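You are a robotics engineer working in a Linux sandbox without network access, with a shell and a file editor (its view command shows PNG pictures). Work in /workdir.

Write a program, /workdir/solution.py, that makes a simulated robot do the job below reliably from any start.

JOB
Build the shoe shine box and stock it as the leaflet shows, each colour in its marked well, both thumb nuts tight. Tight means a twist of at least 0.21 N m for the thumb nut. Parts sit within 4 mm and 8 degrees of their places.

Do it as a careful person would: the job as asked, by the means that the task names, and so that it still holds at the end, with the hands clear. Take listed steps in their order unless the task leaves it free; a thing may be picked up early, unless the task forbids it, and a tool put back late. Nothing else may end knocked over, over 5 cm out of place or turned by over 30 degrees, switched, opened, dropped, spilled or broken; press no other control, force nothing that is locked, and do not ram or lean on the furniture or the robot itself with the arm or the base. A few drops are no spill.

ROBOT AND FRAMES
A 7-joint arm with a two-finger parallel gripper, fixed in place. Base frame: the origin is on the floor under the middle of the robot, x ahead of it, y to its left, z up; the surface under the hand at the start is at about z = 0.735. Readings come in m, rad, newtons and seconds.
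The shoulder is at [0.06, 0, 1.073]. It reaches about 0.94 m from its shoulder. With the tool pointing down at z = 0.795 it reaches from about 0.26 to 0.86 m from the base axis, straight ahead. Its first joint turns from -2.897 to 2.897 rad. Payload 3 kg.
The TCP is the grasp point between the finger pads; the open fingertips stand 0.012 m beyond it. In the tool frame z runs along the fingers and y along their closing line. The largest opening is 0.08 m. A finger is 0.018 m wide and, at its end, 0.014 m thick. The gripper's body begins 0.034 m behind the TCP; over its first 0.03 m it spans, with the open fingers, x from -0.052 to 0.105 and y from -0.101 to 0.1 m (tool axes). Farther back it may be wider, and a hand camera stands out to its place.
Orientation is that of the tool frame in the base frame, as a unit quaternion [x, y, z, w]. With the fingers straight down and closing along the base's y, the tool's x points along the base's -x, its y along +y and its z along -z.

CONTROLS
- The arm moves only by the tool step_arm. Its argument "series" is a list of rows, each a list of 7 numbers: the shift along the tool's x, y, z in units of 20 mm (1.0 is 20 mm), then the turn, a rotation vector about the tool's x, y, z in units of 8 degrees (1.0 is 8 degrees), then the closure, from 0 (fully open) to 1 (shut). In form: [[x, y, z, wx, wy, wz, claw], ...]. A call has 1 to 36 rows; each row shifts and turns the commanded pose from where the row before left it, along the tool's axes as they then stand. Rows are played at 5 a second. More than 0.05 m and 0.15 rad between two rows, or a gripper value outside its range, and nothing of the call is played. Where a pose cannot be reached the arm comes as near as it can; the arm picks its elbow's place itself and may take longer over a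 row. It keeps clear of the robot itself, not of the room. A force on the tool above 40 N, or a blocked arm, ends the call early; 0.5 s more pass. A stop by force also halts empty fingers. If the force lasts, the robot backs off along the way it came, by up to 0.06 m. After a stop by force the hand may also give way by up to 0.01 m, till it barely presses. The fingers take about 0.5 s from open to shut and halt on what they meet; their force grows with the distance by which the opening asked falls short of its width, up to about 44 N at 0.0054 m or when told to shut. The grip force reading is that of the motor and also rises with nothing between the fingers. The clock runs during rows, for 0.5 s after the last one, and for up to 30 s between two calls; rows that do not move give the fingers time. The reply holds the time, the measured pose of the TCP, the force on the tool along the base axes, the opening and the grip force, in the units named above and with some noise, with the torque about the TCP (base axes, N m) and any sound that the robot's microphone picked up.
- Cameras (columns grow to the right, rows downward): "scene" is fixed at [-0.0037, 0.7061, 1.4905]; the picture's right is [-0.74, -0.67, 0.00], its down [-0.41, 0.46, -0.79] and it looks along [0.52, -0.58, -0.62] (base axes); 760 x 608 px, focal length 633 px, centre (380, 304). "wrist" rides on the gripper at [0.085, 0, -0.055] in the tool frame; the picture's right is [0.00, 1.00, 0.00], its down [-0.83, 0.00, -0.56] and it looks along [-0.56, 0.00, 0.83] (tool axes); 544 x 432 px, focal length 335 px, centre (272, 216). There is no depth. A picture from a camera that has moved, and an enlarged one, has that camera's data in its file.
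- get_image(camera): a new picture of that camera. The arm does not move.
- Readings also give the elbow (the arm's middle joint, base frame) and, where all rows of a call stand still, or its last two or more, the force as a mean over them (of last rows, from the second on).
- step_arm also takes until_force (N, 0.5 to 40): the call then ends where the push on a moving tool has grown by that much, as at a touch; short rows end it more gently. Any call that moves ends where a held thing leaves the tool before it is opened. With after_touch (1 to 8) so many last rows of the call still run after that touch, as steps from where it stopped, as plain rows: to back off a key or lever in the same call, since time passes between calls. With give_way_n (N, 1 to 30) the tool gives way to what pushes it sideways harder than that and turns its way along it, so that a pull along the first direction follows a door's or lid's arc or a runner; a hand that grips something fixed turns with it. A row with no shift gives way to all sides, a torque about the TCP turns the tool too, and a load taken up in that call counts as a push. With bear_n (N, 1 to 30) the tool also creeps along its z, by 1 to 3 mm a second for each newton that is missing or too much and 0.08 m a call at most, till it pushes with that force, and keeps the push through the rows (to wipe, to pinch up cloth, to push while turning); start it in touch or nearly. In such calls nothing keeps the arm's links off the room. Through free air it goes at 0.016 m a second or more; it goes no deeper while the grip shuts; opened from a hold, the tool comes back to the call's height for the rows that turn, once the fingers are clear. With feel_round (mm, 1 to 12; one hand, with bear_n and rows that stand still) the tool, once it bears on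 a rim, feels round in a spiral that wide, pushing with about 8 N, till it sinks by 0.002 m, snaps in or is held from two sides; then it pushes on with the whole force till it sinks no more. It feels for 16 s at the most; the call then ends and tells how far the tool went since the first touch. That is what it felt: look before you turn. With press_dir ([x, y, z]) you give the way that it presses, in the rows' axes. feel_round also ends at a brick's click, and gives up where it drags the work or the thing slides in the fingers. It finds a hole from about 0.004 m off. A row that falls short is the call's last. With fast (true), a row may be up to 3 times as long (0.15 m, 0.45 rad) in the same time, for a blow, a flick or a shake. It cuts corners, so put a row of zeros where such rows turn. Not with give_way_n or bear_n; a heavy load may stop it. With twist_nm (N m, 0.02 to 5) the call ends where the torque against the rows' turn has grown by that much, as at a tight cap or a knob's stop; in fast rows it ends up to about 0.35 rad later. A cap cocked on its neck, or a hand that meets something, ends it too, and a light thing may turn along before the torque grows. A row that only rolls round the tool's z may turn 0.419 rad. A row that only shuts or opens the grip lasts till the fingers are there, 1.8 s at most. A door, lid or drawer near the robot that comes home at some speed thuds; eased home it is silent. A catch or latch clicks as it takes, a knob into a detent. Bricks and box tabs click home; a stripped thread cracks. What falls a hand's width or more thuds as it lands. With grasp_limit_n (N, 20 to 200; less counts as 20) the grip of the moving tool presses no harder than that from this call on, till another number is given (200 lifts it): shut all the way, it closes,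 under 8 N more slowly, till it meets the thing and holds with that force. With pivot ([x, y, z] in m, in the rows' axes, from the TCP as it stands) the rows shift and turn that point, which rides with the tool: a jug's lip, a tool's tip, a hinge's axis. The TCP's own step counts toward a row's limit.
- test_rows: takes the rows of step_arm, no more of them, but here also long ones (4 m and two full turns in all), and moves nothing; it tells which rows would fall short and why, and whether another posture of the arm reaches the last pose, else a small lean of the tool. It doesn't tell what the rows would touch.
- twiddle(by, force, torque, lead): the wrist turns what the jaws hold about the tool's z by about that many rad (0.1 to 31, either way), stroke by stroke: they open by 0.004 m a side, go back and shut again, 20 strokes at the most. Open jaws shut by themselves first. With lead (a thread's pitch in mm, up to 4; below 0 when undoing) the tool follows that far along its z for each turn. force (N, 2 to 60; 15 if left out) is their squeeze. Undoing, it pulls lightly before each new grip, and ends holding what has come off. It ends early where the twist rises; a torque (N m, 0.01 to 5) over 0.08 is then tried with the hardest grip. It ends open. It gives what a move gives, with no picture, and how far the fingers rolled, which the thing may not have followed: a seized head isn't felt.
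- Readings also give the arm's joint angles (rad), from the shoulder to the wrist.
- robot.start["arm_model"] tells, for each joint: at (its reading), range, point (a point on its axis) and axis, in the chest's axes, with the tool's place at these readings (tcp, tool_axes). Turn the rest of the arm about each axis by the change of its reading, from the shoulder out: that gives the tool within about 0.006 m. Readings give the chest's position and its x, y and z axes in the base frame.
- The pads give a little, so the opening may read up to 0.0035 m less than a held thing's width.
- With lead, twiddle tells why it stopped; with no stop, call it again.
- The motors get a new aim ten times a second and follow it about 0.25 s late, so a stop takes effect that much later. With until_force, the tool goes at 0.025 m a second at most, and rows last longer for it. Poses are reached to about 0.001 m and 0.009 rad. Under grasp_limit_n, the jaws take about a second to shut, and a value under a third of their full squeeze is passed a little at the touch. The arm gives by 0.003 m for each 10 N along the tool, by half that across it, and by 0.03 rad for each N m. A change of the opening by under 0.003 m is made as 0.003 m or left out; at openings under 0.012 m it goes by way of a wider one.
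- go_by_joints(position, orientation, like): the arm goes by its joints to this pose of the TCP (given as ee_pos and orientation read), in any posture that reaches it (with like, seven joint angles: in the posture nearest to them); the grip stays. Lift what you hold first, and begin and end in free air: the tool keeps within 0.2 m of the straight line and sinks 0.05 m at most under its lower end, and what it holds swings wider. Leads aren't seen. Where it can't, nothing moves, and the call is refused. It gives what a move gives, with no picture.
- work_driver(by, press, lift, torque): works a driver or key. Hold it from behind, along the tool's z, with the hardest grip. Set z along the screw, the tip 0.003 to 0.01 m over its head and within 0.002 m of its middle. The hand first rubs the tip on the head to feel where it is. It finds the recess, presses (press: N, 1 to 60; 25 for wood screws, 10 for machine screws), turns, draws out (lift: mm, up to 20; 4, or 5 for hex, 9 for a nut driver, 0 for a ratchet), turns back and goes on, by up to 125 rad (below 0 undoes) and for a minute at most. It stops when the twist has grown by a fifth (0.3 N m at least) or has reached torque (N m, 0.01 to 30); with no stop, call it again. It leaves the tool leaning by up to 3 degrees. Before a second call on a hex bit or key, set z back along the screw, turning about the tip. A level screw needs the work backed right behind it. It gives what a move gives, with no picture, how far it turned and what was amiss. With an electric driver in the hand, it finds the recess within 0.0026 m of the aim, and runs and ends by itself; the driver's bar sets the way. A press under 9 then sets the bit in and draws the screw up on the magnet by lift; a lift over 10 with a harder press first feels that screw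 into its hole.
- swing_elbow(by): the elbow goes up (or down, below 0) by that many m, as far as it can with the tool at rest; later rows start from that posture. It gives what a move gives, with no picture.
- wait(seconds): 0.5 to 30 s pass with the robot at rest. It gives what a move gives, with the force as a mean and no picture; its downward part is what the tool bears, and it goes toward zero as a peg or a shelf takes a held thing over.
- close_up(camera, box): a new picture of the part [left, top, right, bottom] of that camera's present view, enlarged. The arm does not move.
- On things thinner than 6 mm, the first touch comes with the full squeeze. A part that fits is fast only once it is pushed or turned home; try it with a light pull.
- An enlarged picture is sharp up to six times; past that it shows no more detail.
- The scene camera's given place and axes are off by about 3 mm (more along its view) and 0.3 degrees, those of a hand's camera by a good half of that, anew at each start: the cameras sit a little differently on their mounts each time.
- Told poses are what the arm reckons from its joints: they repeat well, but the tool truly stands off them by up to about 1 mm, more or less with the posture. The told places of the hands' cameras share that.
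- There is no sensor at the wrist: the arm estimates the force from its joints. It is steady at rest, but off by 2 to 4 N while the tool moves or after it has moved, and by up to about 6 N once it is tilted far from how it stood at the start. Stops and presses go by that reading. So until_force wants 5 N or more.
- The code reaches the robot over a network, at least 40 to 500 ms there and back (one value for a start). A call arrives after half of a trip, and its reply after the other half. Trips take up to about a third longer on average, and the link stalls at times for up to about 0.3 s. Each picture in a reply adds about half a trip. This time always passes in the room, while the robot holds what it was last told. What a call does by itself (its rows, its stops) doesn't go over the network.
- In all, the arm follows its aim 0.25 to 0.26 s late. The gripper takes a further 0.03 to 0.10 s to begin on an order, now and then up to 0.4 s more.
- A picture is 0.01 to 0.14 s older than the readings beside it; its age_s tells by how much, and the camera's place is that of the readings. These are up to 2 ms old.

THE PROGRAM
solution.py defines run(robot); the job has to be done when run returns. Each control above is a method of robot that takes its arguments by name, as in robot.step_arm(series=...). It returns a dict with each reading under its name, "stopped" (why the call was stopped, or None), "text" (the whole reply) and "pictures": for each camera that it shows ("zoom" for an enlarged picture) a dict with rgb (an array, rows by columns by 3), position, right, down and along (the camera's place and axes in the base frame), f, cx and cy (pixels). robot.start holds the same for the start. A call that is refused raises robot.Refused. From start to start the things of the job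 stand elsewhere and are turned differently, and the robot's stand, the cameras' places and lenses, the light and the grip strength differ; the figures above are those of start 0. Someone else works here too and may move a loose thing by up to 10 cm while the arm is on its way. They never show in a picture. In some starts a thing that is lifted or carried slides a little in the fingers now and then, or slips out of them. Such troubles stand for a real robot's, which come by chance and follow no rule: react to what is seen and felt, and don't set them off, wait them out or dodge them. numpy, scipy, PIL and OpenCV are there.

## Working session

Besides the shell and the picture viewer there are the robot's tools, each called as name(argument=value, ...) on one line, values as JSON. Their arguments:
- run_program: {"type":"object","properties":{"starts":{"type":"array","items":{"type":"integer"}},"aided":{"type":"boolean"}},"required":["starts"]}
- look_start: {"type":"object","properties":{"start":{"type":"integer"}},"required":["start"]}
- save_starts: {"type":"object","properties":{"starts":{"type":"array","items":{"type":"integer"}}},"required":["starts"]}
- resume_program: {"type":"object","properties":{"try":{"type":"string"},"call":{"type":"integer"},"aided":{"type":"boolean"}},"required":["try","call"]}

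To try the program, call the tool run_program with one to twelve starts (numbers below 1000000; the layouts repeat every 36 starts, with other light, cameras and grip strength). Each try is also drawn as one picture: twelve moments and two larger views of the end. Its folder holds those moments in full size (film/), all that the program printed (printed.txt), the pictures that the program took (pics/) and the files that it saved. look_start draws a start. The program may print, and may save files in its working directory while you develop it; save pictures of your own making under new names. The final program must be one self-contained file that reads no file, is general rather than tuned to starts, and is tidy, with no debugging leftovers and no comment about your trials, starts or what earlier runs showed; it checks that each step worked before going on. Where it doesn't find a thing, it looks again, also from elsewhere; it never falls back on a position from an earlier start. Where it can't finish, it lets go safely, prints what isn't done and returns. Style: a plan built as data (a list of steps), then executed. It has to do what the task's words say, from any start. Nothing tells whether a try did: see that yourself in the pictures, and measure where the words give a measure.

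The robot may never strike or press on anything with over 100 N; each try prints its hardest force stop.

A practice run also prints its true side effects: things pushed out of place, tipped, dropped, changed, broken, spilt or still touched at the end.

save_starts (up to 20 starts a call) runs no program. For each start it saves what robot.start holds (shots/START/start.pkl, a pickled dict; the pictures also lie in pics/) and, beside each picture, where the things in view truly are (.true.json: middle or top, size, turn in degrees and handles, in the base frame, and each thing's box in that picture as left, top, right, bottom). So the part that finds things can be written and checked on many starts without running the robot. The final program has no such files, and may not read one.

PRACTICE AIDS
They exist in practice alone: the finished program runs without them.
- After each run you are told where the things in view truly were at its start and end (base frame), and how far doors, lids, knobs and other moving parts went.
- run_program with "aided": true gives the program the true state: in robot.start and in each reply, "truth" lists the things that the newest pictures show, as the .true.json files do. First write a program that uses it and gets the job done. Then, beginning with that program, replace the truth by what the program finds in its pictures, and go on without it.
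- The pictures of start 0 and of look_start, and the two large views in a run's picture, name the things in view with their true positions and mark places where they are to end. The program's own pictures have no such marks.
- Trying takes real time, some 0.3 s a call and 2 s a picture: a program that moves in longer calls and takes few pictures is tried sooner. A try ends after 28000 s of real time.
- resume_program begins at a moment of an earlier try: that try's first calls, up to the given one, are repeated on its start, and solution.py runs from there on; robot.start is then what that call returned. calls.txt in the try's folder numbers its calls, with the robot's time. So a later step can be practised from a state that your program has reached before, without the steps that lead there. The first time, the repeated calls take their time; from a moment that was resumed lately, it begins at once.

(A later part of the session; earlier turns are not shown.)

```bash
cd /workdir; cat src/g_plan.py
```

```text
# ---------------------------------------------------------------------------------------------- planning

HIGH = TABLE + 0.19
SLACK = 3.5 * MM


def hand_points(gap):
    """Points of the hand in the tool's frame, and the room that each one takes."""
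    rows = [np.column_stack([carry(T, shape.skin), np.full(len(shape.skin), 0 if shape is FINGER else 2 * MM)])
            for shape, T in [*hand_pieces(pose(), gap), (CAMERA, pose())]]
    wrist = np.array([(0, 0, -150, 48), (0, -58, -135, 40), (0, 55, -122, 18)]) * MM
    return np.concatenate([*rows, wrist])


def part_points(shape):
    return np.column_stack([shape.skin[::3], np.zeros(len(shape.skin[::3]))])


def clearance(poses, spheres, solids, floor=TABLE, within=0.012):
    """For each pose, the least distance of its spheres (x, y, z, radius) from the floor and the solids (shape, pose)."""
    form, poses = poses.shape[:-2], poses.reshape(-1, 4, 4)
    least = np.zeros(len(poses))
    for first in range(0, len(poses), 200):
        some = poses[first:first + 200].astype(np.float32)
        x, y, z = (some[:, i, :3] @ spheres[:, :3].T.astype(np.float32) + some[:, i, 3:] for i in range(3))
        room = np.minimum(z - floor - spheres[:, 3], within)
        reach = (spheres[:, 3] + within).astype(np.float32)
        for shape, T in solids:
            corners = carry(T, shape.corners).astype(np.float32)
            low, high = corners.min(0), corners.max(0)
            at = np.nonzero((z < high[2] + reach) & (x > low[0] - reach) & (x < high[0] + reach)
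                            & (y > low[1] - reach) & (y < high[1] + reach))
            points, radii = carry(inverse(T), np.column_stack([x[at], y[at], z[at]])), spheres[at[1], 3]
            for group in (radii < 5 * MM, radii >= 5 * MM):
                if group.any():
                    where = at[0][group], at[1][group]
                    room[where] = np.minimum(room[where], shape.distance(points[group], within + radii[group].max()) - radii[group])
        least[first:first + 200] = room.min(1)
    return least.reshape(form)


def in_the_way(things, poses, spheres, margin=2 * MM):
    return [thing for thing in things if clearance(poses, spheres, [thing.solid], 0).min() < margin]


def arm_balls(chain, q):
    """The centres of balls, 52 mm in radius, that fill the wrist and the forearm."""
    tools, joints, axes = chain.forward(q)
    back = axes[:, 4] * np.sign((axes[:, 4] * (joints[:, 3] - joints[:, 4])).sum(1, keepdims=True))
    spots = np.array([(0, -20), (0, 30), (0, 78), (60, 68), (120, 45), (130, -5), (190, 0), (250, 0)]) * MM
    forearm = joints[:, None, 4] + spots @ np.stack([back, axes[:, 5]], 1)
    return np.concatenate([carry(tools, np.outer((-0.19, -0.245), Z)), forearm], 1)


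def arm_clearance(chain, q, solids):
    """The least distance of the forearm and the wrist from the table and the solids."""
    return clearance(pose(arm_balls(chain, q)), np.array([[0, 0, 0, 0.052]]), solids, within=0.04).min(1)


def way_up(tools):
    """The direction in which the open fingers leave what they straddle: upwards, and backwards too if they lean far."""
    closing, along = tools[..., :3, 1], tools[..., :3, 2]
    return unit(Z - closing * closing[..., 2:] - 0.6 * along * (along[..., 2:] > -0.68))


def rise(tools, spheres, least):
    """How far each tool has to rise for its spheres to pass over everything."""
    lowest = (tools[..., 2, :3] @ spheres[:, :3].T - spheres[:, 3]).min(-1) + tools[..., 2, 3]
    return np.maximum(HIGH - lowest, least)


def stances(chain, tools, gap, solids, lift, roll=40 * DEG):
    """The cost of standing at each tool pose, having come down from lift above it, with the closing line level to within roll."""
    form, tools = tools.shape[:-2], tools.reshape(-1, 4, 4)
    costs = np.full(len(tools), np.inf)
    ok = np.flatnonzero((tools[:, 2, 2] < -0.3) & (np.abs(tools[:, 2, 1]) < np.sin(roll)))
    room = clearance(tools[ok], hand_points(gap), solids)
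    ok, room = ok[room > 0.8 * MM], room[room > 0.8 * MM]
    if len(ok):
        q, joints = chain.postures(tools[ok])
        ok, room, q, joints = (v[joints > 0.05] for v in (ok, room, q, joints))
    if len(ok):
        above, reached = chain.solve(shifted(tools[ok], lift * way_up(tools[ok])), q, 12)
        joints, camera_low = np.minimum(joints, chain.room(above)), np.minimum(np.arcsin(tools[ok, 2, 0]), 0)
        cost = (3 * np.maximum(1 - room / (6 * MM), 0) ** 2 + 0.4 * (1 - room / 0.012) + 5 * np.maximum(1 - joints / 0.45, 0) ** 2
                + 0.03 * (q[:, 6] ** 2 + q[:, 4] ** 2) + 1 + tools[ok, 2, 2] + 2 * camera_low ** 2)
        costs[ok] = np.where(reached & (joints > 0.05) & (arm_clearance(chain, q, solids) > 5 * MM), cost, np.inf)
    return costs.reshape(form)


def pickings(chain, tools, gap, solids):
    """The same for taking a thing, which the camera has to see from above."""
    costs, sighted = np.full(tools.shape[:-2], np.inf), tools[..., 2, 0] > -0.45
    costs[sighted] = stances(chain, tools[sighted], gap, solids, 0.19)
    return costs


def column(tool):
    """The tool poses on the ways to and from this one, with open fingers and with a load."""
    return shifted(tool, np.concatenate([np.outer(np.array([0, 8, 18, 32, 50, 75, 110]) * MM, way) for way in (way_up(tool), Z)]))


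def column_clear(tool, gap, solids):
    return clearance(column(tool), hand_points(gap), solids).min() > 0.5 * MM


def placements(chain, span, hold, goals, solids, drops):
    """The cost of each hold (first axis) for putting the part at each goal, with the tool poses and drops for it."""
    tools = goals @ hold[:, None]
    costs, chosen = np.full(tools.shape[:2], np.inf), np.zeros(tools.shape[:2])
    for drop in drops:
        todo = costs > 2
        cost = stances(chain, shifted(tools[todo], drop * Z), span + 2 * SLACK, solids, 0.17) + drop / (5 * MM)
        chosen[todo] = np.where(cost < costs[todo], drop, chosen[todo])
        costs[todo] = np.minimum(cost, costs[todo])
    return costs, shifted(tools, chosen[..., None] * Z), chosen


def best_placement(costs, tools, span, solids):
    for index in np.argsort(costs)[:12]:
        if np.isfinite(costs[index]) and column_clear(tools[index], span + 2 * SLACK, solids):
            return index
    return None


# Goals are poses for a part, with their costs, the drops from which it may be let go and the grips that may bring it there.
Goals = namedtuple("Goals", "poses costs drops grips")
Move = namedtuple("Move", "cost tool end gap hold grips")


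def usable_grips(kind, goals, low=-1, high=20):
    """Of the holds with costs from low to high, those that clear the part itself and point down at some goal."""
    for width, span, holds, costs in goals.grips:
        usable = (costs > low) & (costs <= high) & ((goals.poses @ holds[:, None])[..., 2, 2].min(1) < -0.3)
        usable[usable] = clearance(holds[usable], hand_points(span + 2 * SLACK), [(kind.shape, pose())], -1) > 1.5 * MM
        if usable.any():
            yield Grips(width, span, holds[usable], costs[usable])


def best_move(chain, kind, T, grips, goals, solids, bound):
    """The cheapest move below the bound, by one of these grips, that takes a part from T to one of the goals; or None."""
    _, span, holds, hold_costs = grips
    tools, gaps = T @ kind.twins @ holds[:, None], np.minimum(span + 2 * np.array([7 * MM, SLACK]), OPEN)
    options = np.array([pickings(chain, tools, gap, solids) + extra for gap, extra in zip(gaps, (0, 1.5))])
    live = np.flatnonzero(options.min((0, 2)) + hold_costs < bound)
    if len(live) == 0:
        return None
    costs, ends, _ = placements(chain, span, holds[live], goals.poses, solids, goals.drops)
    costs += goals.costs
    totals = options[:, live] + (costs.min(1) + hold_costs[live])[:, None]
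    for index in np.argsort(totals, axis=None)[:40]:
        narrow, row, turned = np.unravel_index(index, totals.shape)
        tool = tools[live[row], turned]
        if totals.flat[index] >= bound:
            break
        end = best_placement(costs[row], ends[row], span, solids) if column_clear(tool, gaps[narrow], solids) else None
        if end is not None:
            return Move(totals.flat[index], tool, ends[row, end], gaps[narrow], holds[live[row]], grips)
    return None


def plan_pick(chain, kind, T, goals, solids):
    """The best way to take a part at T so that it can be put at one of the goals, or None. Cheap holds are weighed first."""
    best, limits = None, (-1, 1.3, 2.5, 4, 5.5, 20)
    for low, high in zip(limits, limits[1:]):
        for grips in usable_grips(kind, goals, low, high):
            best = best_move(chain, kind, T, grips, goals, solids, best.cost if best else 99) or best
        if best and best.cost < high + 1.2:
            break
    return best


def free_motions(kind, T, motions, solids):
    """The first of the motions, as far as the part at T has room for them."""
    room = clearance(shifted(np.array([pose(), *motions]) @ T, 2 * MM * Z), part_points(kind.shape), solids, 0, 2 * MM)
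    return motions[np.minimum.accumulate(room[1:]) > min(room[0], 0) - 0.5 * MM]


def turns_about(hub, angles):
    return pose(hub) @ spin(angles) @ pose(-hub)


def shoves(kind, T):
    """The ways to push a part from T: the level motions that it goes through, the spot that is pushed and the first direction."""
    axis, centre = 2 if kind.round else 0, place(T, kind.shape.middle)
    yaw, length = heading(T[:3, axis]), np.ptp(kind.shape.corners[:, axis]) * np.hypot(*T[:2, axis])
    for way in level(yaw + around(4 if length > 0.05 else 16)):
        yield pose(np.outer(np.arange(0.008, 0.125, 0.008), way)), centre, way
    for end, sense in itertools.product((1, -1), repeat=2) if length > 0.05 and not kind.round else ():
        spot, hub = centre + np.outer((0.4, -0.3), end * length * level(yaw))
        yield turns_about(hub, sense * np.arange(0.008, 0.125, 0.008) / (0.7 * length)), spot, level(yaw + end * sense * np.pi / 2)


def stroke(chain, kind, T, shove, solids, gap, heights, rolls):
    """The tool poses for as much of a shove as there is room for: first the start, then one for each motion.

    Both fingers push if the gap is shut, or else one of them; the heights are shares of the side that is pushed.
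    """
    (motions, spot, way), hand, part = shove, hand_points(gap), [(kind.shape, T)]
    motions, skin = free_motions(kind, T, motions, solids), carry(T, kind.shape.skin) - spot
    skin = skin[np.abs(skin @ np.cross(Z, way)) < 0.01]
    if len(motions) == 0 or len(skin) == 0:
        return []
    rear = skin[skin @ way < (skin @ way).min() + 4 * MM]
    swing, lean, height, roll, side = grid(around(32), np.array([0, 12, -12, 22, 32]) * DEG, heights, rolls, (1, -1) if gap else (0,))
    axes = tool_axes(heading(way) + swing, lean) @ turn(np.outer(-roll * side * DEG, X))
    tips = carry(pose(R=axes), box((-9, 9), (-7, 7) if gap else (-14, 14), (12,)) * MM)
    lowest = tips[..., 2:] < tips[..., 2:].min(1, keepdims=True) + 0.3 * MM
    lift = np.maximum(rear[:, 2].min() + height * np.ptp(rear[:, 2]), TABLE + 2 * MM - spot[2])
    starts = pose(spot + (skin @ way).min() * way + np.outer(lift, Z) - (tips * lowest).sum(1) / lowest.sum(1), axes)
    starts = starts @ pose(np.outer(side * (gap / 2 + 7 * MM), Y))
    ok = np.flatnonzero(clearance(starts, hand[::7], solids, within=MM) > -2 * MM)
    starts = shifted(starts[ok, None], np.outer(np.arange(0, -24, -1.2) * MM, way))
    apart = clearance(starts, hand[hand[:, 3] == 0][::2], part, 0, 4 * MM) > 2.5 * MM
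    starts = starts[np.arange(len(ok)), apart.argmax(1)]
    costs = stances(chain, starts, gap, solids + part, 0.19) + (np.abs(np.sin(2 * swing)) + 2 * np.abs(lean) + height)[ok]
    starts, costs = (v[np.argsort(costs)[:min(np.isfinite(costs).sum(), 40)]] for v in (starts, costs))
    tracks = shifted(starts[:, None], carry(np.array([pose(), *motions]), spot[None])[:, 0] - spot)
    tracks[:, 1:, :3, 3] += 3 * MM * (motions[:, :3, :3] @ way)
    free = np.minimum.accumulate(clearance(tracks, hand[::2], solids, within=2 * MM), 1) > MM
    for best in np.argsort(costs - free.sum(1))[:8]:
        track = tracks[best, free[best]]
        q, joints = chain.postures(track)
        track = track[np.logical_and.accumulate((joints > 0.05) & (arm_clearance(chain, q, solids) > 5 * MM))]
        if len(track) > 1 and column_clear(track[0], gap, solids + part) and column_clear(track[-1], gap, solids):
            return track
    return []


def grip_room(kind, T, goals, solids):
    """A function that tells, for poses to which a part at T may be slid, how much room the hand has to take it there."""
    options = []
    for _, span, holds, costs in usable_grips(kind, goals):
        hand, holds = hand_points(span + 3 * SLACK)[::3], (kind.twins @ holds[:, None]).reshape(-1, 4, 4)
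        tools = T @ holds
        ok = (tools[:, 2, 2] < -0.6) & (tools[:, 2, 0] > -0.3) & (np.abs(tools[:, 2, 1]) < 0.14)
        ok[ok] = clearance(tools[ok], hand, []) > 0.8 * MM
        if ok.any():
            apart = leaders(carry(tools[ok], np.array([0 * Z, 0.1 * X, 0.1 * Y])), tools[ok, 2, 0] / 2 - tools[ok, 2, 2], 0.025, 16)
            options.append((holds[ok][apart], hand))
    return lambda poses: np.max([np.full(len(poses), -1.0), *[clearance(poses[:, None] @ holds, hand, solids, 0).max(1)
                                                              for holds, hand in options]], 0)


# A push follows its track of tool poses with the fingers at a gap. If it has grips, the fingers then shut on the part.
Push = namedtuple("Push", "track gap end grips", defaults=[None])


def plan_snatch(chain, kind, T, solids):
    """The best way to take a lying stick with the fingers askew, so that it turns in them as they shut; or None."""
    if kind not in (BOTTLES, DAUBERS) or abs(T[2, 2]) > 0.4:
        return None
    (foot, _), (top, length), yaw = kind.shape.profile[0], kind.shape.profile[-1], heading(T[:3, 2])
    spots, skews = grid(np.linspace(0.26, 0.68, 7) * length, np.outer((30, 42, 50, 55, 59), (DEG, -DEG)).ravel())
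    hubs = carry(T, np.outer(spots, Z))
    turns = [turns_about(hub, np.linspace(0, skew, 6)) for hub, skew in zip(hubs, skews)]
    touches = np.outer((foot, top), np.abs(np.tan(skews))) + 9 * MM / np.cos(skews)
    costs = skews ** 2 + np.maximum(touches + 4 * MM - [spots, length - spots], 0).sum(0) / (2 * MM)
    costs -= [0.6 * len(free_motions(kind, T, some, solids)) for some in turns]
    way, flip, lean, roll, side, sink = grid(range(len(spots)), (0, np.pi), np.array([0, 10, -10, 20]) * DEG, np.array([0, 6, -6]) * DEG,
                                             np.array([0, 4, -4]) * MM, np.array([7, 4]) * MM)
    heights = np.maximum(-sink, TABLE + 2.5 * MM - hubs[way, 2]) + (12 * np.cos(lean) + 9 * np.abs(np.sin(lean))) * MM
    offsets, others = np.outer(side, level(yaw + np.pi / 2)), solids + [(kind.shape, T)]
    tools = pose(hubs[way] + offsets + np.outer(heights, Z), tool_axes(yaw + skews[way] + flip, lean)) @ spin(roll, X)
    costs = costs[way] + stances(chain, tools, OPEN, others, 0.19) + 60 * np.abs(side) + 4 * np.abs(roll) - 200 * sink
    best = best_placement(costs, tools, OPEN - 2 * SLACK, others)
    if best is None:
        return None
    return Push(tools[[best]], OPEN, shifted(turns[way[best]][-1] @ T, offsets[best]), Grips(2 * foot, 2 * kind.shape.high[0], None, None))


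def scoop_track(T, frame, roll, last_roll, bite, twist):
    """The tool poses that tip a lying end panel up by the rim's frame, and the panel's pose once the fingers have shut.

    The lower finger starts by bite under the rim and goes deeper as the hand rolls, though the panel slides before it somewhat;
    its shutting lifts the rim the last of the way.
    """
    length, slope = carry(inverse(frame), END.corners)[:, 2].max(), np.arcsin(-(T @ frame)[2, 2])
    share, hinge = np.linspace(0, 1, 7), T @ frame @ pose(length * Z - 4 * MM * Y)
    shutting = np.arcsin(36 * MM / length)
    rising = max(np.pi / 2 - last_roll - shutting - slope, 0)
    parts = hinge @ spin(np.append(share * rising, rising + shutting), X) @ inverse(hinge) @ T
    pads = parts[:-1] @ frame @ pose(-4 * MM * Y) @ spin(np.interp(share, (0, 1), (np.pi / 2 - roll - slope, shutting)), X)
    offsets = np.outer(np.interp(share, (0, 1), (bite, 28 * MM)) - 12 * MM, Z) + np.outer(OPEN / 2 - 2 * MM * (share == 0), Y)
    return pads @ pose(offsets) @ twist, shifted(parts[-1], 0.015 * pads[-1, :3, 2])


def plan_scoop(chain, kind, T, goals, solids):
    """The best way to get one finger under a raised edge of an end panel and tip the panel up between the fingers; or None."""
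    if kind is not ENDS or abs(T[2, 1]) < 0.5:
        return None
    frames = END_RIM @ spin(np.pi * ((T @ END_RIM)[:, 2, 1] < 0))
    balance = np.abs(place(inverse(frames), 55 * MM * Z)[:, 0]) / 0.02 + 1.5 * (1 + frames[:, 2, 2])
    spot, roll, last_roll, bite, lean, flip = grid(range(len(frames)), np.array([48, 42, 35]) * DEG, np.array([60, 52]) * DEG,
                                                   np.array([24, 19, 14]) * MM, np.array([0, 18, -18]) * DEG, (0, np.pi))
    tracks, ends = map(np.array, zip(*map(scoop_track, itertools.repeat(T), frames[spot], roll, last_roll, bite, spin(lean, Y) @ spin(flip))))
    costs = balance[spot] - 10 * roll - 4 * last_roll - 350 * bite + 3 * np.abs(lean)
    costs += stances(chain, tracks[:, 0], OPEN, solids + [(END, T)], 0.19, 65 * DEG)
    live = np.isfinite(costs)
    costs[live] += stances(chain, tracks[live, 2::2], OPEN, solids, 0.12, 65 * DEG).mean(1)
    for best in np.argsort(costs)[:min(np.isfinite(costs).sum(), 30)]:
        hold = inverse(ends[best]) @ tracks[best, -1]
        if column_clear(tracks[best, 0], OPEN, solids) and np.isfinite(placements(chain, 8 * MM, hold[None], goals.poses, solids, (0,))[0]).any():
            return Push(tracks[best], OPEN, ends[best], Grips(8 * MM, 8 * MM, None, None))
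    return None


def pushes(chain, kind, T, solids):
    """Every push from T, of every length. Where the shut fingers don't get far, an open one is tried, and then its corner."""
    for shove in shoves(kind, T):
        track, gap = [], 0
        for style in ((0, (0.1, 0.5), (0,)), (OPEN, (0.1, 0.5), (0,)), (OPEN, (0.7, 0.85), (15, 30))):
            if len(track) < 6:
                track, gap = max((track, gap), (stroke(chain, kind, T, shove, solids, *style), style[0]), key=lambda pair: len(pair[0]))
        yield from (Push(track[:n + 1], gap, shove[0][n - 1] @ T) for n in range(1, len(track)))


def plan_push(chain, kind, T, goals, solids):
    """A snatch, or the first of up to three pushes after which a part at T can be taken, or else has more room; or None."""
    room_at = grip_room(kind, T, goals, solids)
    front, fallback = [[]], (room_at(T[None])[0] + 2 * MM, None)
    for _ in range(3):
        for done in front[:5]:
            there = done[-1].end if done else T
            last = plan_snatch(chain, kind, there, solids) or plan_scoop(chain, kind, there, goals, solids)
            if last:
                return [*done, last][0]
        series = [[*done, push] for done in front for push in pushes(chain, kind, done[-1].end if done else T, solids)]
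        if not series:
            break
        ends = np.array([some[-1].end for some in series])
        rooms = room_at(ends)
        merits = rooms - 0.25 * MM * np.array([sum(len(push.track) for push in some) for some in series])
        marks = carry(ends, np.array([kind.shape.low, kind.shape.high]))
        for best in leaders(marks, np.where(rooms > MM, merits, -np.inf), 0.015, 8):
            if plan_pick(chain, kind, ends[best], goals, solids):
                return series[best][0]
        fallback = max(fallback, (merits.max(), series[merits.argmax()][0]), key=lambda pair: pair[0])
        front = [series[i] for i in leaders(marks, merits, 0.02, 12)]
    return fallback[1]


def route(chain, start, goal, spheres, solids, floor):
    """Postures that lead from start to goal, raised and drawn in as far as needed to pass everything."""
    best = None
    for shoulder, elbow in ((0, 0), (0.12, 0), (0.3, 0.15), (0.3, 0), (0.5, 0.4), (0.55, 0.1), (0.8, 0.7)):
        offset = np.array([0, -shoulder, 0, elbow, 0, 0, 0])
        stops = np.clip([start, start + offset, goal + offset, goal] if shoulder else [start, goal], chain.low + 0.02, chain.high - 0.02)
        path = np.concatenate([np.linspace(a, b, 3 + int(np.abs(b - a).max() / 0.06)) for a, b in zip(stops, stops[1:])])
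        room = np.minimum(clearance(chain.forward(path)[0], spheres, solids, floor, 0.03), arm_clearance(chain, path, solids))
        margin = room.min() - min(0.025, 0.8 * room[0], 0.8 * room[-1], room[0] - MM, room[-1] - MM)
        if best is None or margin > best[0]:
            best = margin, stops
        if margin >= 0:
            break
    if best[0] < -0.015:
        raise Trouble("there is no clear way for the arm")
    return [q for a, b in zip(best[1], best[1][1:]) for q in legs(chain, a, b)]


def legs(chain, a, b):
    """Splits a move of the joints till each leg keeps the tool near a straight line."""
    points = chain.forward(np.linspace(a, b, 9))[0][:, :3, 3]
    off = points - np.linspace(points[0], points[-1], 9)
    if np.linalg.norm(off, axis=1).max() < 0.1 and points[:, 2].min() > points[[0, -1], 2].min() - 0.03:
        return [b]
    return legs(chain, a, (a + b) / 2) + legs(chain, (a + b) / 2, b)
```

```bash
cd /workdir; cat src/h_scene.py
```

```text
# ---------------------------------------------------------------------------------------------- keeping track

# Places to look at, as (x, y) in the base's frame, swing from the line of the arm and slant, in degrees.
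RACK_SIGHTS = [(-0.37, 0, 0, 30), (-0.37, 0, 40, 12), (-0.37, 0, -55, 15)]
STOCK_SIGHTS = [(0.3, 0, -45, 30), (0.33, 0.12, 0, 25), (0.33, -0.1, 0, 5), (0.35, 0, 45, 25), (0.2, 0.1, 20, 10)]
BASE_SIGHTS = [(0, 0, 90, 30), (0, 0, 0, 5), (0, 0, 0, 45), (0, 0, -90, 30)]
REVIEW_SIGHTS = [(0, 0, 60, 15), (0, 0, -60, 15)]
SURE = 0.45
PILE = 0.155


class Scene:
    """What is known of the table and of the hand's load, and the moves through free air to learn more."""

    def __init__(self, arm, things):
        self.arm, self.things = arm, things
        self.fixtures, self.marks = {}, {}
        self.held = self.in_hand = self.as_taken = self.grips = None
        self.floor = TABLE + 0.27
        self.first_picture = arm.robot.start["pictures"]["wrist"]
        self.lens = self.told_lens = inverse(arm.tool) @ camera_pose(self.first_picture)

    @property
    def base(self):
        return self.fixtures[BASE]

    @property
    def load(self):
        return self.arm.tool @ self.in_hand

    def standing(self, *without):
        return [thing for thing in self.things if thing.pose is not None and thing is not self.held and thing not in without]

    def loose(self, *without):
        return [thing for thing in self.standing(*without) if thing.step is None]

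    def solids(self, *without):
        return [(shape, T) for shape, T in self.fixtures.items() if shape not in without] + [t.solid for t in self.standing(*without)]

    def blockers(self, *without):
        """What may hide things from the camera, the hand's load included."""
        load = [(self.held.kind.shape, self.load)] if self.held and self.held not in without else []
        return [(shape, T) for shape, T in self.solids(*without) if shape not in (RACK, TRAY, LEAFLET)] + load

    def spheres(self):
        load = np.zeros((0, 3)) if self.held is None else carry(self.in_hand, self.held.kind.shape.skin[::3])
        return np.concatenate([hand_points(self.arm.gap), np.column_stack([load, np.zeros(len(load))])])

    def lying_on(self, shape, T, *without):
        """The loose things that the shape would meet if it were lifted from the pose T."""
        return in_the_way(self.loose(*without), shifted(T, np.outer(np.arange(0.01, 0.1, 0.008), Z)), part_points(shape), -3 * MM)

    def on_tray(self, thing):
        """Poses on the emptiest spots of the tray, upright or lying, with their costs."""
        shape, shoulder = thing.kind.shape, self.arm.chain.shoulder
        spots = carry(self.fixtures[TRAY], box(np.linspace(-90, 90, 7), (-125, -100, -75, -50, -25, 105, 125), (8,)) * MM)
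        room = clearance(pose(spots), np.array([[0, 0, 0.03, 0]]), self.solids(thing, TRAY), 0, 0.12)
        costs = 25 * (0.12 - room) + 6 * np.abs(np.linalg.norm((spots - shoulder)[:, :2], axis=1) - 0.55)
        costs += 2.0 * (np.linalg.norm(spots - thing.centre, axis=1) < 0.05) + 3 * (not thing.kind.round)
        yaws = spin(heading(self.fixtures[TRAY][:3, 0]) + around(8))
        lying = [(T @ spin(tilt * DEG, Y), tilt / 22) for T in yaws for tilt in thing.kind.lying]
        attitudes = [(pose(), 0), *lying] if thing.kind.round else [(T, 0) for T in yaws]
        for spot in leaders(spots[:, None], -costs, 0.07, 3):
            for T, cost in attitudes:
                yield shifted(T, spots[spot] - place(T, shape.middle) * (1, 1, 0) - carry(T, shape.corners)[:, 2].min() * Z), costs[spot] + cost

    def resting_places(self, thing, away=0.0):
        """The free poses, on the tray or in the rack and this far away, in which the thing may be set aside, and their costs."""
        shape = thing.kind.shape
        places = list(self.on_tray(thing)) if TRAY in self.fixtures else []
        if RACK in self.fixtures:
            places += [(T, 0) for T in in_rack(shape, self.fixtures[RACK])] + [(T, 4) for T in on_end_in_rack(shape, self.fixtures[RACK])]
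        others = self.solids(thing, RACK)
        free = [(T, cost) for T, cost in places if clearance(shifted(T, 4 * MM * Z), part_points(shape), others, 0) > 3 * MM]
        free = [(T, cost + 4 * sum(np.abs(T - U)[:, 2:].max() < 0.03 for U in thing.rests))
                for T, cost in free if np.linalg.norm(place(T, shape.middle) - thing.centre) >= away]
        if not free:
            raise Trouble(f"there is no room to set the {thing} aside")
        return (np.array(part) for part in zip(*free))

    def resting_goals(self, thing, then=None, away=0.0):
        """The resting places as goals; if other goals are to follow, those from which one move leads there, or None."""
        kind, (poses, costs) = thing.kind, self.resting_places(thing, away)
        if then:
            moves = [plan_pick(self.arm.chain, kind, T, then, self.solids(thing)) for T in poses]
            costs = costs + [move.cost if move else np.inf for move in moves]
        useful, spins = np.isfinite(costs), spin(around(8 if kind.round else 1))
        if not useful.any():
            return None
        costs = np.repeat(costs[useful] - costs.min(), len(spins))
        return Goals((poses[useful, None] @ spins).reshape(-1, 4, 4), costs, (0,), [*kind.grips, *kind.spare_grips])

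    def stages(self, thing, goals):
        """The goals, then, if the thing can be moved at all, the resting places that are one, two and three moves short of them."""
        yield goals
        if plan_pick(self.arm.chain, thing.kind, thing.pose, self.resting_goals(thing), self.solids(thing)):
            for _ in range(3):
                goals = self.resting_goals(thing, goals)
                if goals is None:
                    return
                yield goals

    # Moving

    def rise(self):
        """Lifts the hand till it and its load pass over everything."""
        way = Z if self.held else way_up(self.arm.aim)
        lift = rise(self.arm.aim, self.spheres(), 0) / way[2]
        if lift > 3 * MM:
            self.check(self.arm.move(shifted(self.arm.aim, lift * way)))

    def travel(self, q):
        for stop in route(self.arm.chain, self.arm.q, q, self.spheres(), self.solids(), self.floor):
            self.check(self.arm.jump(stop))

    def lose(self, thing, near):
        thing.pose, thing.near, thing.step = None, near, None

    def miss(self, thing):
        """Notes that the thing is not where it was taken to be."""
        thing.misses.append(thing.centre)
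        self.lose(thing, thing.centre if thing.near is None else thing.near)

    def check(self, stopped=None):
        """Raises if the load has gone or a move was stopped."""
        if self.held and self.arm.gap < self.grips.width - 5.5 * MM:
            thing, self.held = self.held, None
            ends = np.array([place(T @ self.in_hand, thing.kind.shape.middle) for T in (self.arm.before, self.arm.tool)])
            self.lose(thing, ends.mean(0))
            thing.guesses = [T for T in thing.guesses if np.abs(place(T, thing.kind.shape.middle) - ends)[:, :2].max() < 0.03]
            raise Trouble(f"the {thing} has left the fingers")
        if stopped:
            raise Trouble(f"the arm was stopped: {stopped}")

    # Looking

    def picture(self, points=None):
        """A view from where the hand stands, enlarged on the points if there are any."""
        arm, box = self.arm, None
        if points is not None:
            size = np.array(self.first_picture["rgb"].shape[1::-1])
            pixels = np.clip(View(self.first_picture, arm.tool, arm.gap, self.lens).project(points), 0, size)
            share = np.clip((np.ptp(pixels, axis=0) / size).max(), 0.2, 1)
            corner = np.clip((pixels.min(0) + pixels.max(0) - share * size) / 2, 0, (1 - share) * size)
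            box = [int(v) for v in (*corner, *(corner + share * size))] if share < 0.85 else None
        reply = arm.robot.close_up(camera="wrist", box=box) if box else arm.robot.get_image(camera="wrist")
        picture = reply["pictures"]["zoom" if box else "wrist"]
        arm.retrim((camera_pose(picture) @ inverse(self.told_lens))[:3, :3])
        return View(picture, arm.tool, arm.gap, self.lens)

    def gaze(self, target, swing, slant, distance, points=None):
        """The view of a target from about this swing, slant (degrees) and distance, in a list; none if out of reach."""
        chain = self.arm.chain
        farther, share, more = grid((0, 0.05, 0.12), (1, 0.7, 0.4), (0, 10, -10, 20, 30))
        axes = tool_axes(heading(target - chain.shoulder) + share * swing * DEG, (slant + more) * DEG)
        tools = pose(target, axes @ turn(np.pi / 2 * Z)) @ pose(np.outer(-distance - farther, Z)) @ inverse(self.lens)
        q, room = chain.postures(tools)
        free = (room > 0.08) & (clearance(tools, self.spheres(), self.solids(), self.floor, 0.03) > 0.02)
        free &= arm_clearance(chain, q, self.solids()) > 0.035
        if not free.any():
            return []
        self.travel(q[np.where(free, 20 * farther + 3 * (1 - share) + np.abs(more) / 15, np.inf).argmin()])
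        self.arm.pause()
        return [self.picture(points)]

    def tour(self, sights, distance=0.42):
        return [view for x, y, *angles in sights for view in self.gaze(place(self.base, (x, y, 0.025)), *angles, distance)]

    def find_flat(self, shape, survey, **search):
        """The best fit of a shape that lies level, either way round."""
        poses = [T @ spin(angle) for T in survey.by_outline(shape, **search) for angle in (0, np.pi)]
        return max((fit(shape, T, survey.views, [8, 8, 0, 0, 0, 3], reaches=(8, 5, 3)) for T in poses), key=lambda f: f.quality)

    def find_base(self):
        """Sweeps the table ever more widely till the base shows, and returns the views."""
        shoulder, views = self.arm.chain.shoulder, []
        ahead = heading(self.arm.tool[:3, 3] - shoulder)
        for swings in ((0, -40, 40), (20, -20), (65, -65), (90, -90)):
            for swing in swings:
                views += self.gaze(np.append((shoulder + 0.58 * level(ahead + swing * DEG))[:2], TABLE), 0, 20, 0.58)
            found = self.find_flat(BASE, Survey(views), count=3)
            if found.quality > SURE:
                self.fixtures[BASE] = found.pose
                return views
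        raise Trouble("the base is nowhere to be seen")

    def find_leaflet(self, views):
        """The leaflet stands in the way behind the base; the hand keeps high unless it is found."""
        attitudes = turn(np.outer(heading(self.base[:3, 0]) + np.linspace(-0.6, 0.6, 9), Z))
        spots = carry(self.base, box(np.linspace(-0.3, 0.3, 11), np.linspace(0.12, 0.42, 6), (0.05,)))
        poses, _ = Survey(views, 0).by_paint(Look(LEAFLET_FOOT, attitudes, (0, 0, 1)), "white", spots, 5)
        found = max((fit(LEAFLET, T, views, [8, 8, 0, 0, 0, 3], reaches=(8, 5, 3)) for T in poses), key=lambda f: f.quality)
        if found.quality > SURE:
            self.fixtures[LEAFLET], self.floor = found.pose, HIGH - 0.03

    def read_marks(self, steps, views):
        """Notes for each of the steps, all of one kind, the paint that its well is marked with."""
        paints = [thing.paint for thing in self.things if thing.kind is steps[0].kind]
        shown = np.zeros((len(steps), len(paints)))
        for view in views:
            maps = paint_maps(view)[1]
            for row, step in enumerate(steps):
                points = carry(self.base, step.mark)
                pixels = view.project(points[view.shows(points, self.blockers(BASE))])[None]
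                shown[row] += [sample(maps[paint], pixels).sum() if pixels.size else 0 for paint in paints]
        for row, column in zip(*linear_sum_assignment(shown / (shown.sum(1, keepdims=True) + 500), maximize=True)):
            self.marks[steps[row]] = paints[column]

    def hints(self, kind):
        """The poses in which the rack or a well would hold a part of this kind."""
        wells = [step.seat(self) for step in self.marks if step.kind is kind]
        return [*wells, *(in_rack(kind.shape, self.fixtures[RACK]) if RACK in self.fixtures else ())]

    def identify(self, survey, things):
        identify(survey, [t for t in things if t.pose is None], self.solids(RACK, TRAY), self.hints)

    def explore(self, plan):
        """Finds the base, learns how the camera sits, and finds everything else."""
        self.check(self.arm.move(shifted(self.arm.aim, max(TABLE + 0.41 - self.arm.aim[2, 3], 0) * Z)))
        sweep = self.find_base()
        rack, stock = self.tour(RACK_SIGHTS), self.tour(STOCK_SIGHTS)
        self.find_leaflet(sweep + stock[-1:] + rack[:1])
        near = self.tour(BASE_SIGHTS, 0.3)
        found, mount = calibrate(self.base, sweep + rack + stock + near, [])
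        self.fixtures[BASE], self.lens = found.pose, self.lens @ mount
        rack, stock = Survey(rack), Survey(stock)
        tray = self.find_flat(TRAY, stock, avoid=[self.base], count=3)
        rest = self.find_flat(REST, rack, heights=[0.018], avoid=[self.base])
        if tray.quality > SURE:
            self.fixtures[TRAY] = tray.pose
        if rest.quality > SURE:
            self.fixtures[RACK] = next(t for t in self.things if t.kind is RESTS).pose = rest.pose
        for survey, is_round in ((rack, False), (stock, True)):
            self.identify(survey, [t for t in self.things if t.kind.round == is_round])
        for kind in dict.fromkeys(step.kind for step in plan if step.mark is not None):
            self.read_marks([step for step in plan if step.kind is kind], near)

    def search(self, thing):
        """Looks round where the thing was last, then all over the table, and yields whenever it has a pose to try."""
        if thing.pose is not None:
            yield
        while thing.guesses:
            thing.pose = thing.guesses.pop()
            yield
        places = [] if thing.near is None else [np.append(thing.near[:2], TABLE + 0.02)]
        places += list(carry(self.base, box((0.3, 0.5, 0, -0.36), (0.12, -0.12), (0.02,))))
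        for target in sorted(places, key=lambda p: np.linalg.norm(p - places[0])):
            views = [view for angles in ((-60, 22), (0, 12), (60, 22)) for view in self.gaze(target, *angles, 0.4)]
            for survey in [Survey(views, PILE)] * 2 if views else ():
                self.identify(survey, self.things)
                if thing.pose is None:
                    break
                yield

    # Measuring

    def refit(self, thing, views, millimetres=3, degrees=5):
        return fit(thing.kind.shape, thing.pose, views, thing.kind.leeway(millimetres, degrees), self.blockers(thing), (4, 2.5, 1.5, 1.5))

    def locate(self, thing, views):
        """The best fit near the thing's pose. The nearest one stands unless one round it is better."""
        kind, blockers, found = thing.kind, self.blockers(thing), self.refit(thing, views)
        starts = kind.neighbours(thing.pose)
        if kind.panel and len(views) > 1:
            covers, _ = Survey(views, PILE).by_cover(kind.plate, thing.paint, thing.centre[None], 4, blockers)
            starts += [U for T in covers for U in kind.lookalikes(T)]
        for _ in range(3):
            other = best_fit(kind.shape, starts, views, kind.leeway(4, 6), blockers)
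            other = fit(kind.shape, other.pose, views, kind.leeway(1, 1), blockers, (1.5,))
            if other.weight < found.weight + (0.01 if kind.panel else 0.025):
                break
            found, starts = other, kind.neighbours(other.pose)
        return found._replace(pose=kind.upright(found.pose))

    def surroundings(self, thing, margin):
        shape = thing.kind.shape
        return carry(thing.pose, box(*np.transpose([shape.low - margin, shape.high + margin])))

    def inspect(self, thing):
        """Measures a thing from two sides, or three if it isn't upright, and searches for it if it has gone."""
        for _ in self.search(thing):
            sights = [(-50, 25), (50, 25)] if thing.pose[2, 2] > 0.99 else [(-55, 22), (0, 45), (55, 22)]
            distance, points = 0.3 if thing.kind.round else 0.36, self.surroundings(thing, 0.04)
            views = [view for angles in sights for view in self.gaze(thing.centre, *angles, distance, points)]
            found = self.locate(thing, views) if views else None
            others = [t.solid for t in self.standing(thing)]
            if found and found.quality > thing.kind.sure and overlap(thing.kind.shape, found.pose, others) < 0.2:
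                thing.pose, thing.guesses = found.pose, []
                if angle_between(thing.pose[:3, 2], Z) < 3 * DEG:
                    thing.pose = pose(thing.pose[:3, 3], tip_onto(thing.pose[:3, 2], Z) @ thing.pose[:3, :3])
                    thing.pose = self.refit(thing, views, 1, 0).pose
                return views
            self.miss(thing)
        raise Trouble(f"the {thing} is nowhere to be seen")

    def set_base(self, T):
        """What is in the base goes along with it."""
        change = T @ inverse(self.base)
        self.fixtures[BASE] = T
        for thing in self.things:
            if thing.step:
                thing.pose = change @ thing.pose

    def refit_base(self, views):
        """Measures the base anew, and finds it again if it has been moved; returns whether enough of it showed."""
        found = fit(BASE, self.base, views, [2, 2, 2, 0.1, 0.1, 0.5], self.blockers(BASE), (3, 2, 1.2))
        if found.count <= 60:
            return False
        farther = fit(BASE, self.base, views, [5, 5, 1, 0.1, 0.1, 2], self.blockers(BASE), (8, 5, 3, 2, 1.2))
        found = farther if farther.quality > found.quality + 0.03 else found
        if found.quality < SURE:
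            self.rise()
            views = self.tour(BASE_SIGHTS)
            poses = [T @ spin(np.pi * (T[:3, 0] @ self.base[:3, 0] < 0)) for T in Survey(views).by_outline(BASE, count=8)]
            for T in poses:
                self.set_base(T)
                again = fit(BASE, T, views, [8, 8, 0, 0, 0, 3], self.blockers(BASE), (8, 5, 3))
                found = max(found, again, key=lambda f: f.quality)
            self.set_base(found.pose)
            raise Trouble("the base was not where it had been")
        self.set_base(found.pose)
        return True

    def refit_load(self, views, margin=0.05):
        """Measures how the held thing sits in the fingers, taking it to have slid or swung only if that fits better by the margin."""
        kind, tool = self.held.kind, self.arm.tool
        up = unit(Z - tool[:3, 1] * tool[2, 1])
        pinch = pose(place(tool, 4 * MM * Z), np.column_stack([np.cross(tool[:3, 1], up), tool[:3, 1], up]))
        steady, loose = ([2, 0.7, 0.05, 0.3, 0.2, 0], [3, 0.7, 4, 0.3, 5, 0]) if kind.round else (
            [0.05, 0.7, 0.05, 0, 0.03, 0.1], [0.25, 0.7, 4, 0, 5, 0.1])
        if self.grips.holds is None:
            loose[0], margin = 3, 0
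        fits = [fit(kind.shape, T, views, steady, (), (3, 2, 1.5, 1), inverse(T) @ pinch) for T in (tool @ self.as_taken, self.load)]
        found = max(fits, key=lambda f: f.quality)
        starts, centre = [found.pose], inverse(found.pose) @ pinch
        if found.quality < kind.sure + 0.2:
            sink, swing = grid(np.array([0, 4, 8, 13]) * MM, np.array([0, 5, -5, 11, -11, 19, -19, 30, -30]) * DEG)
            starts = pinch @ pose(np.outer(-sink, Z)) @ spin(swing, Y) @ inverse(centre)
        slid = best_fit(kind.shape, starts, views, loose, (), centre)
        if slid.quality > found.quality + margin:
            found = slid
        self.in_hand = inverse(tool) @ found.pose
        return found
```

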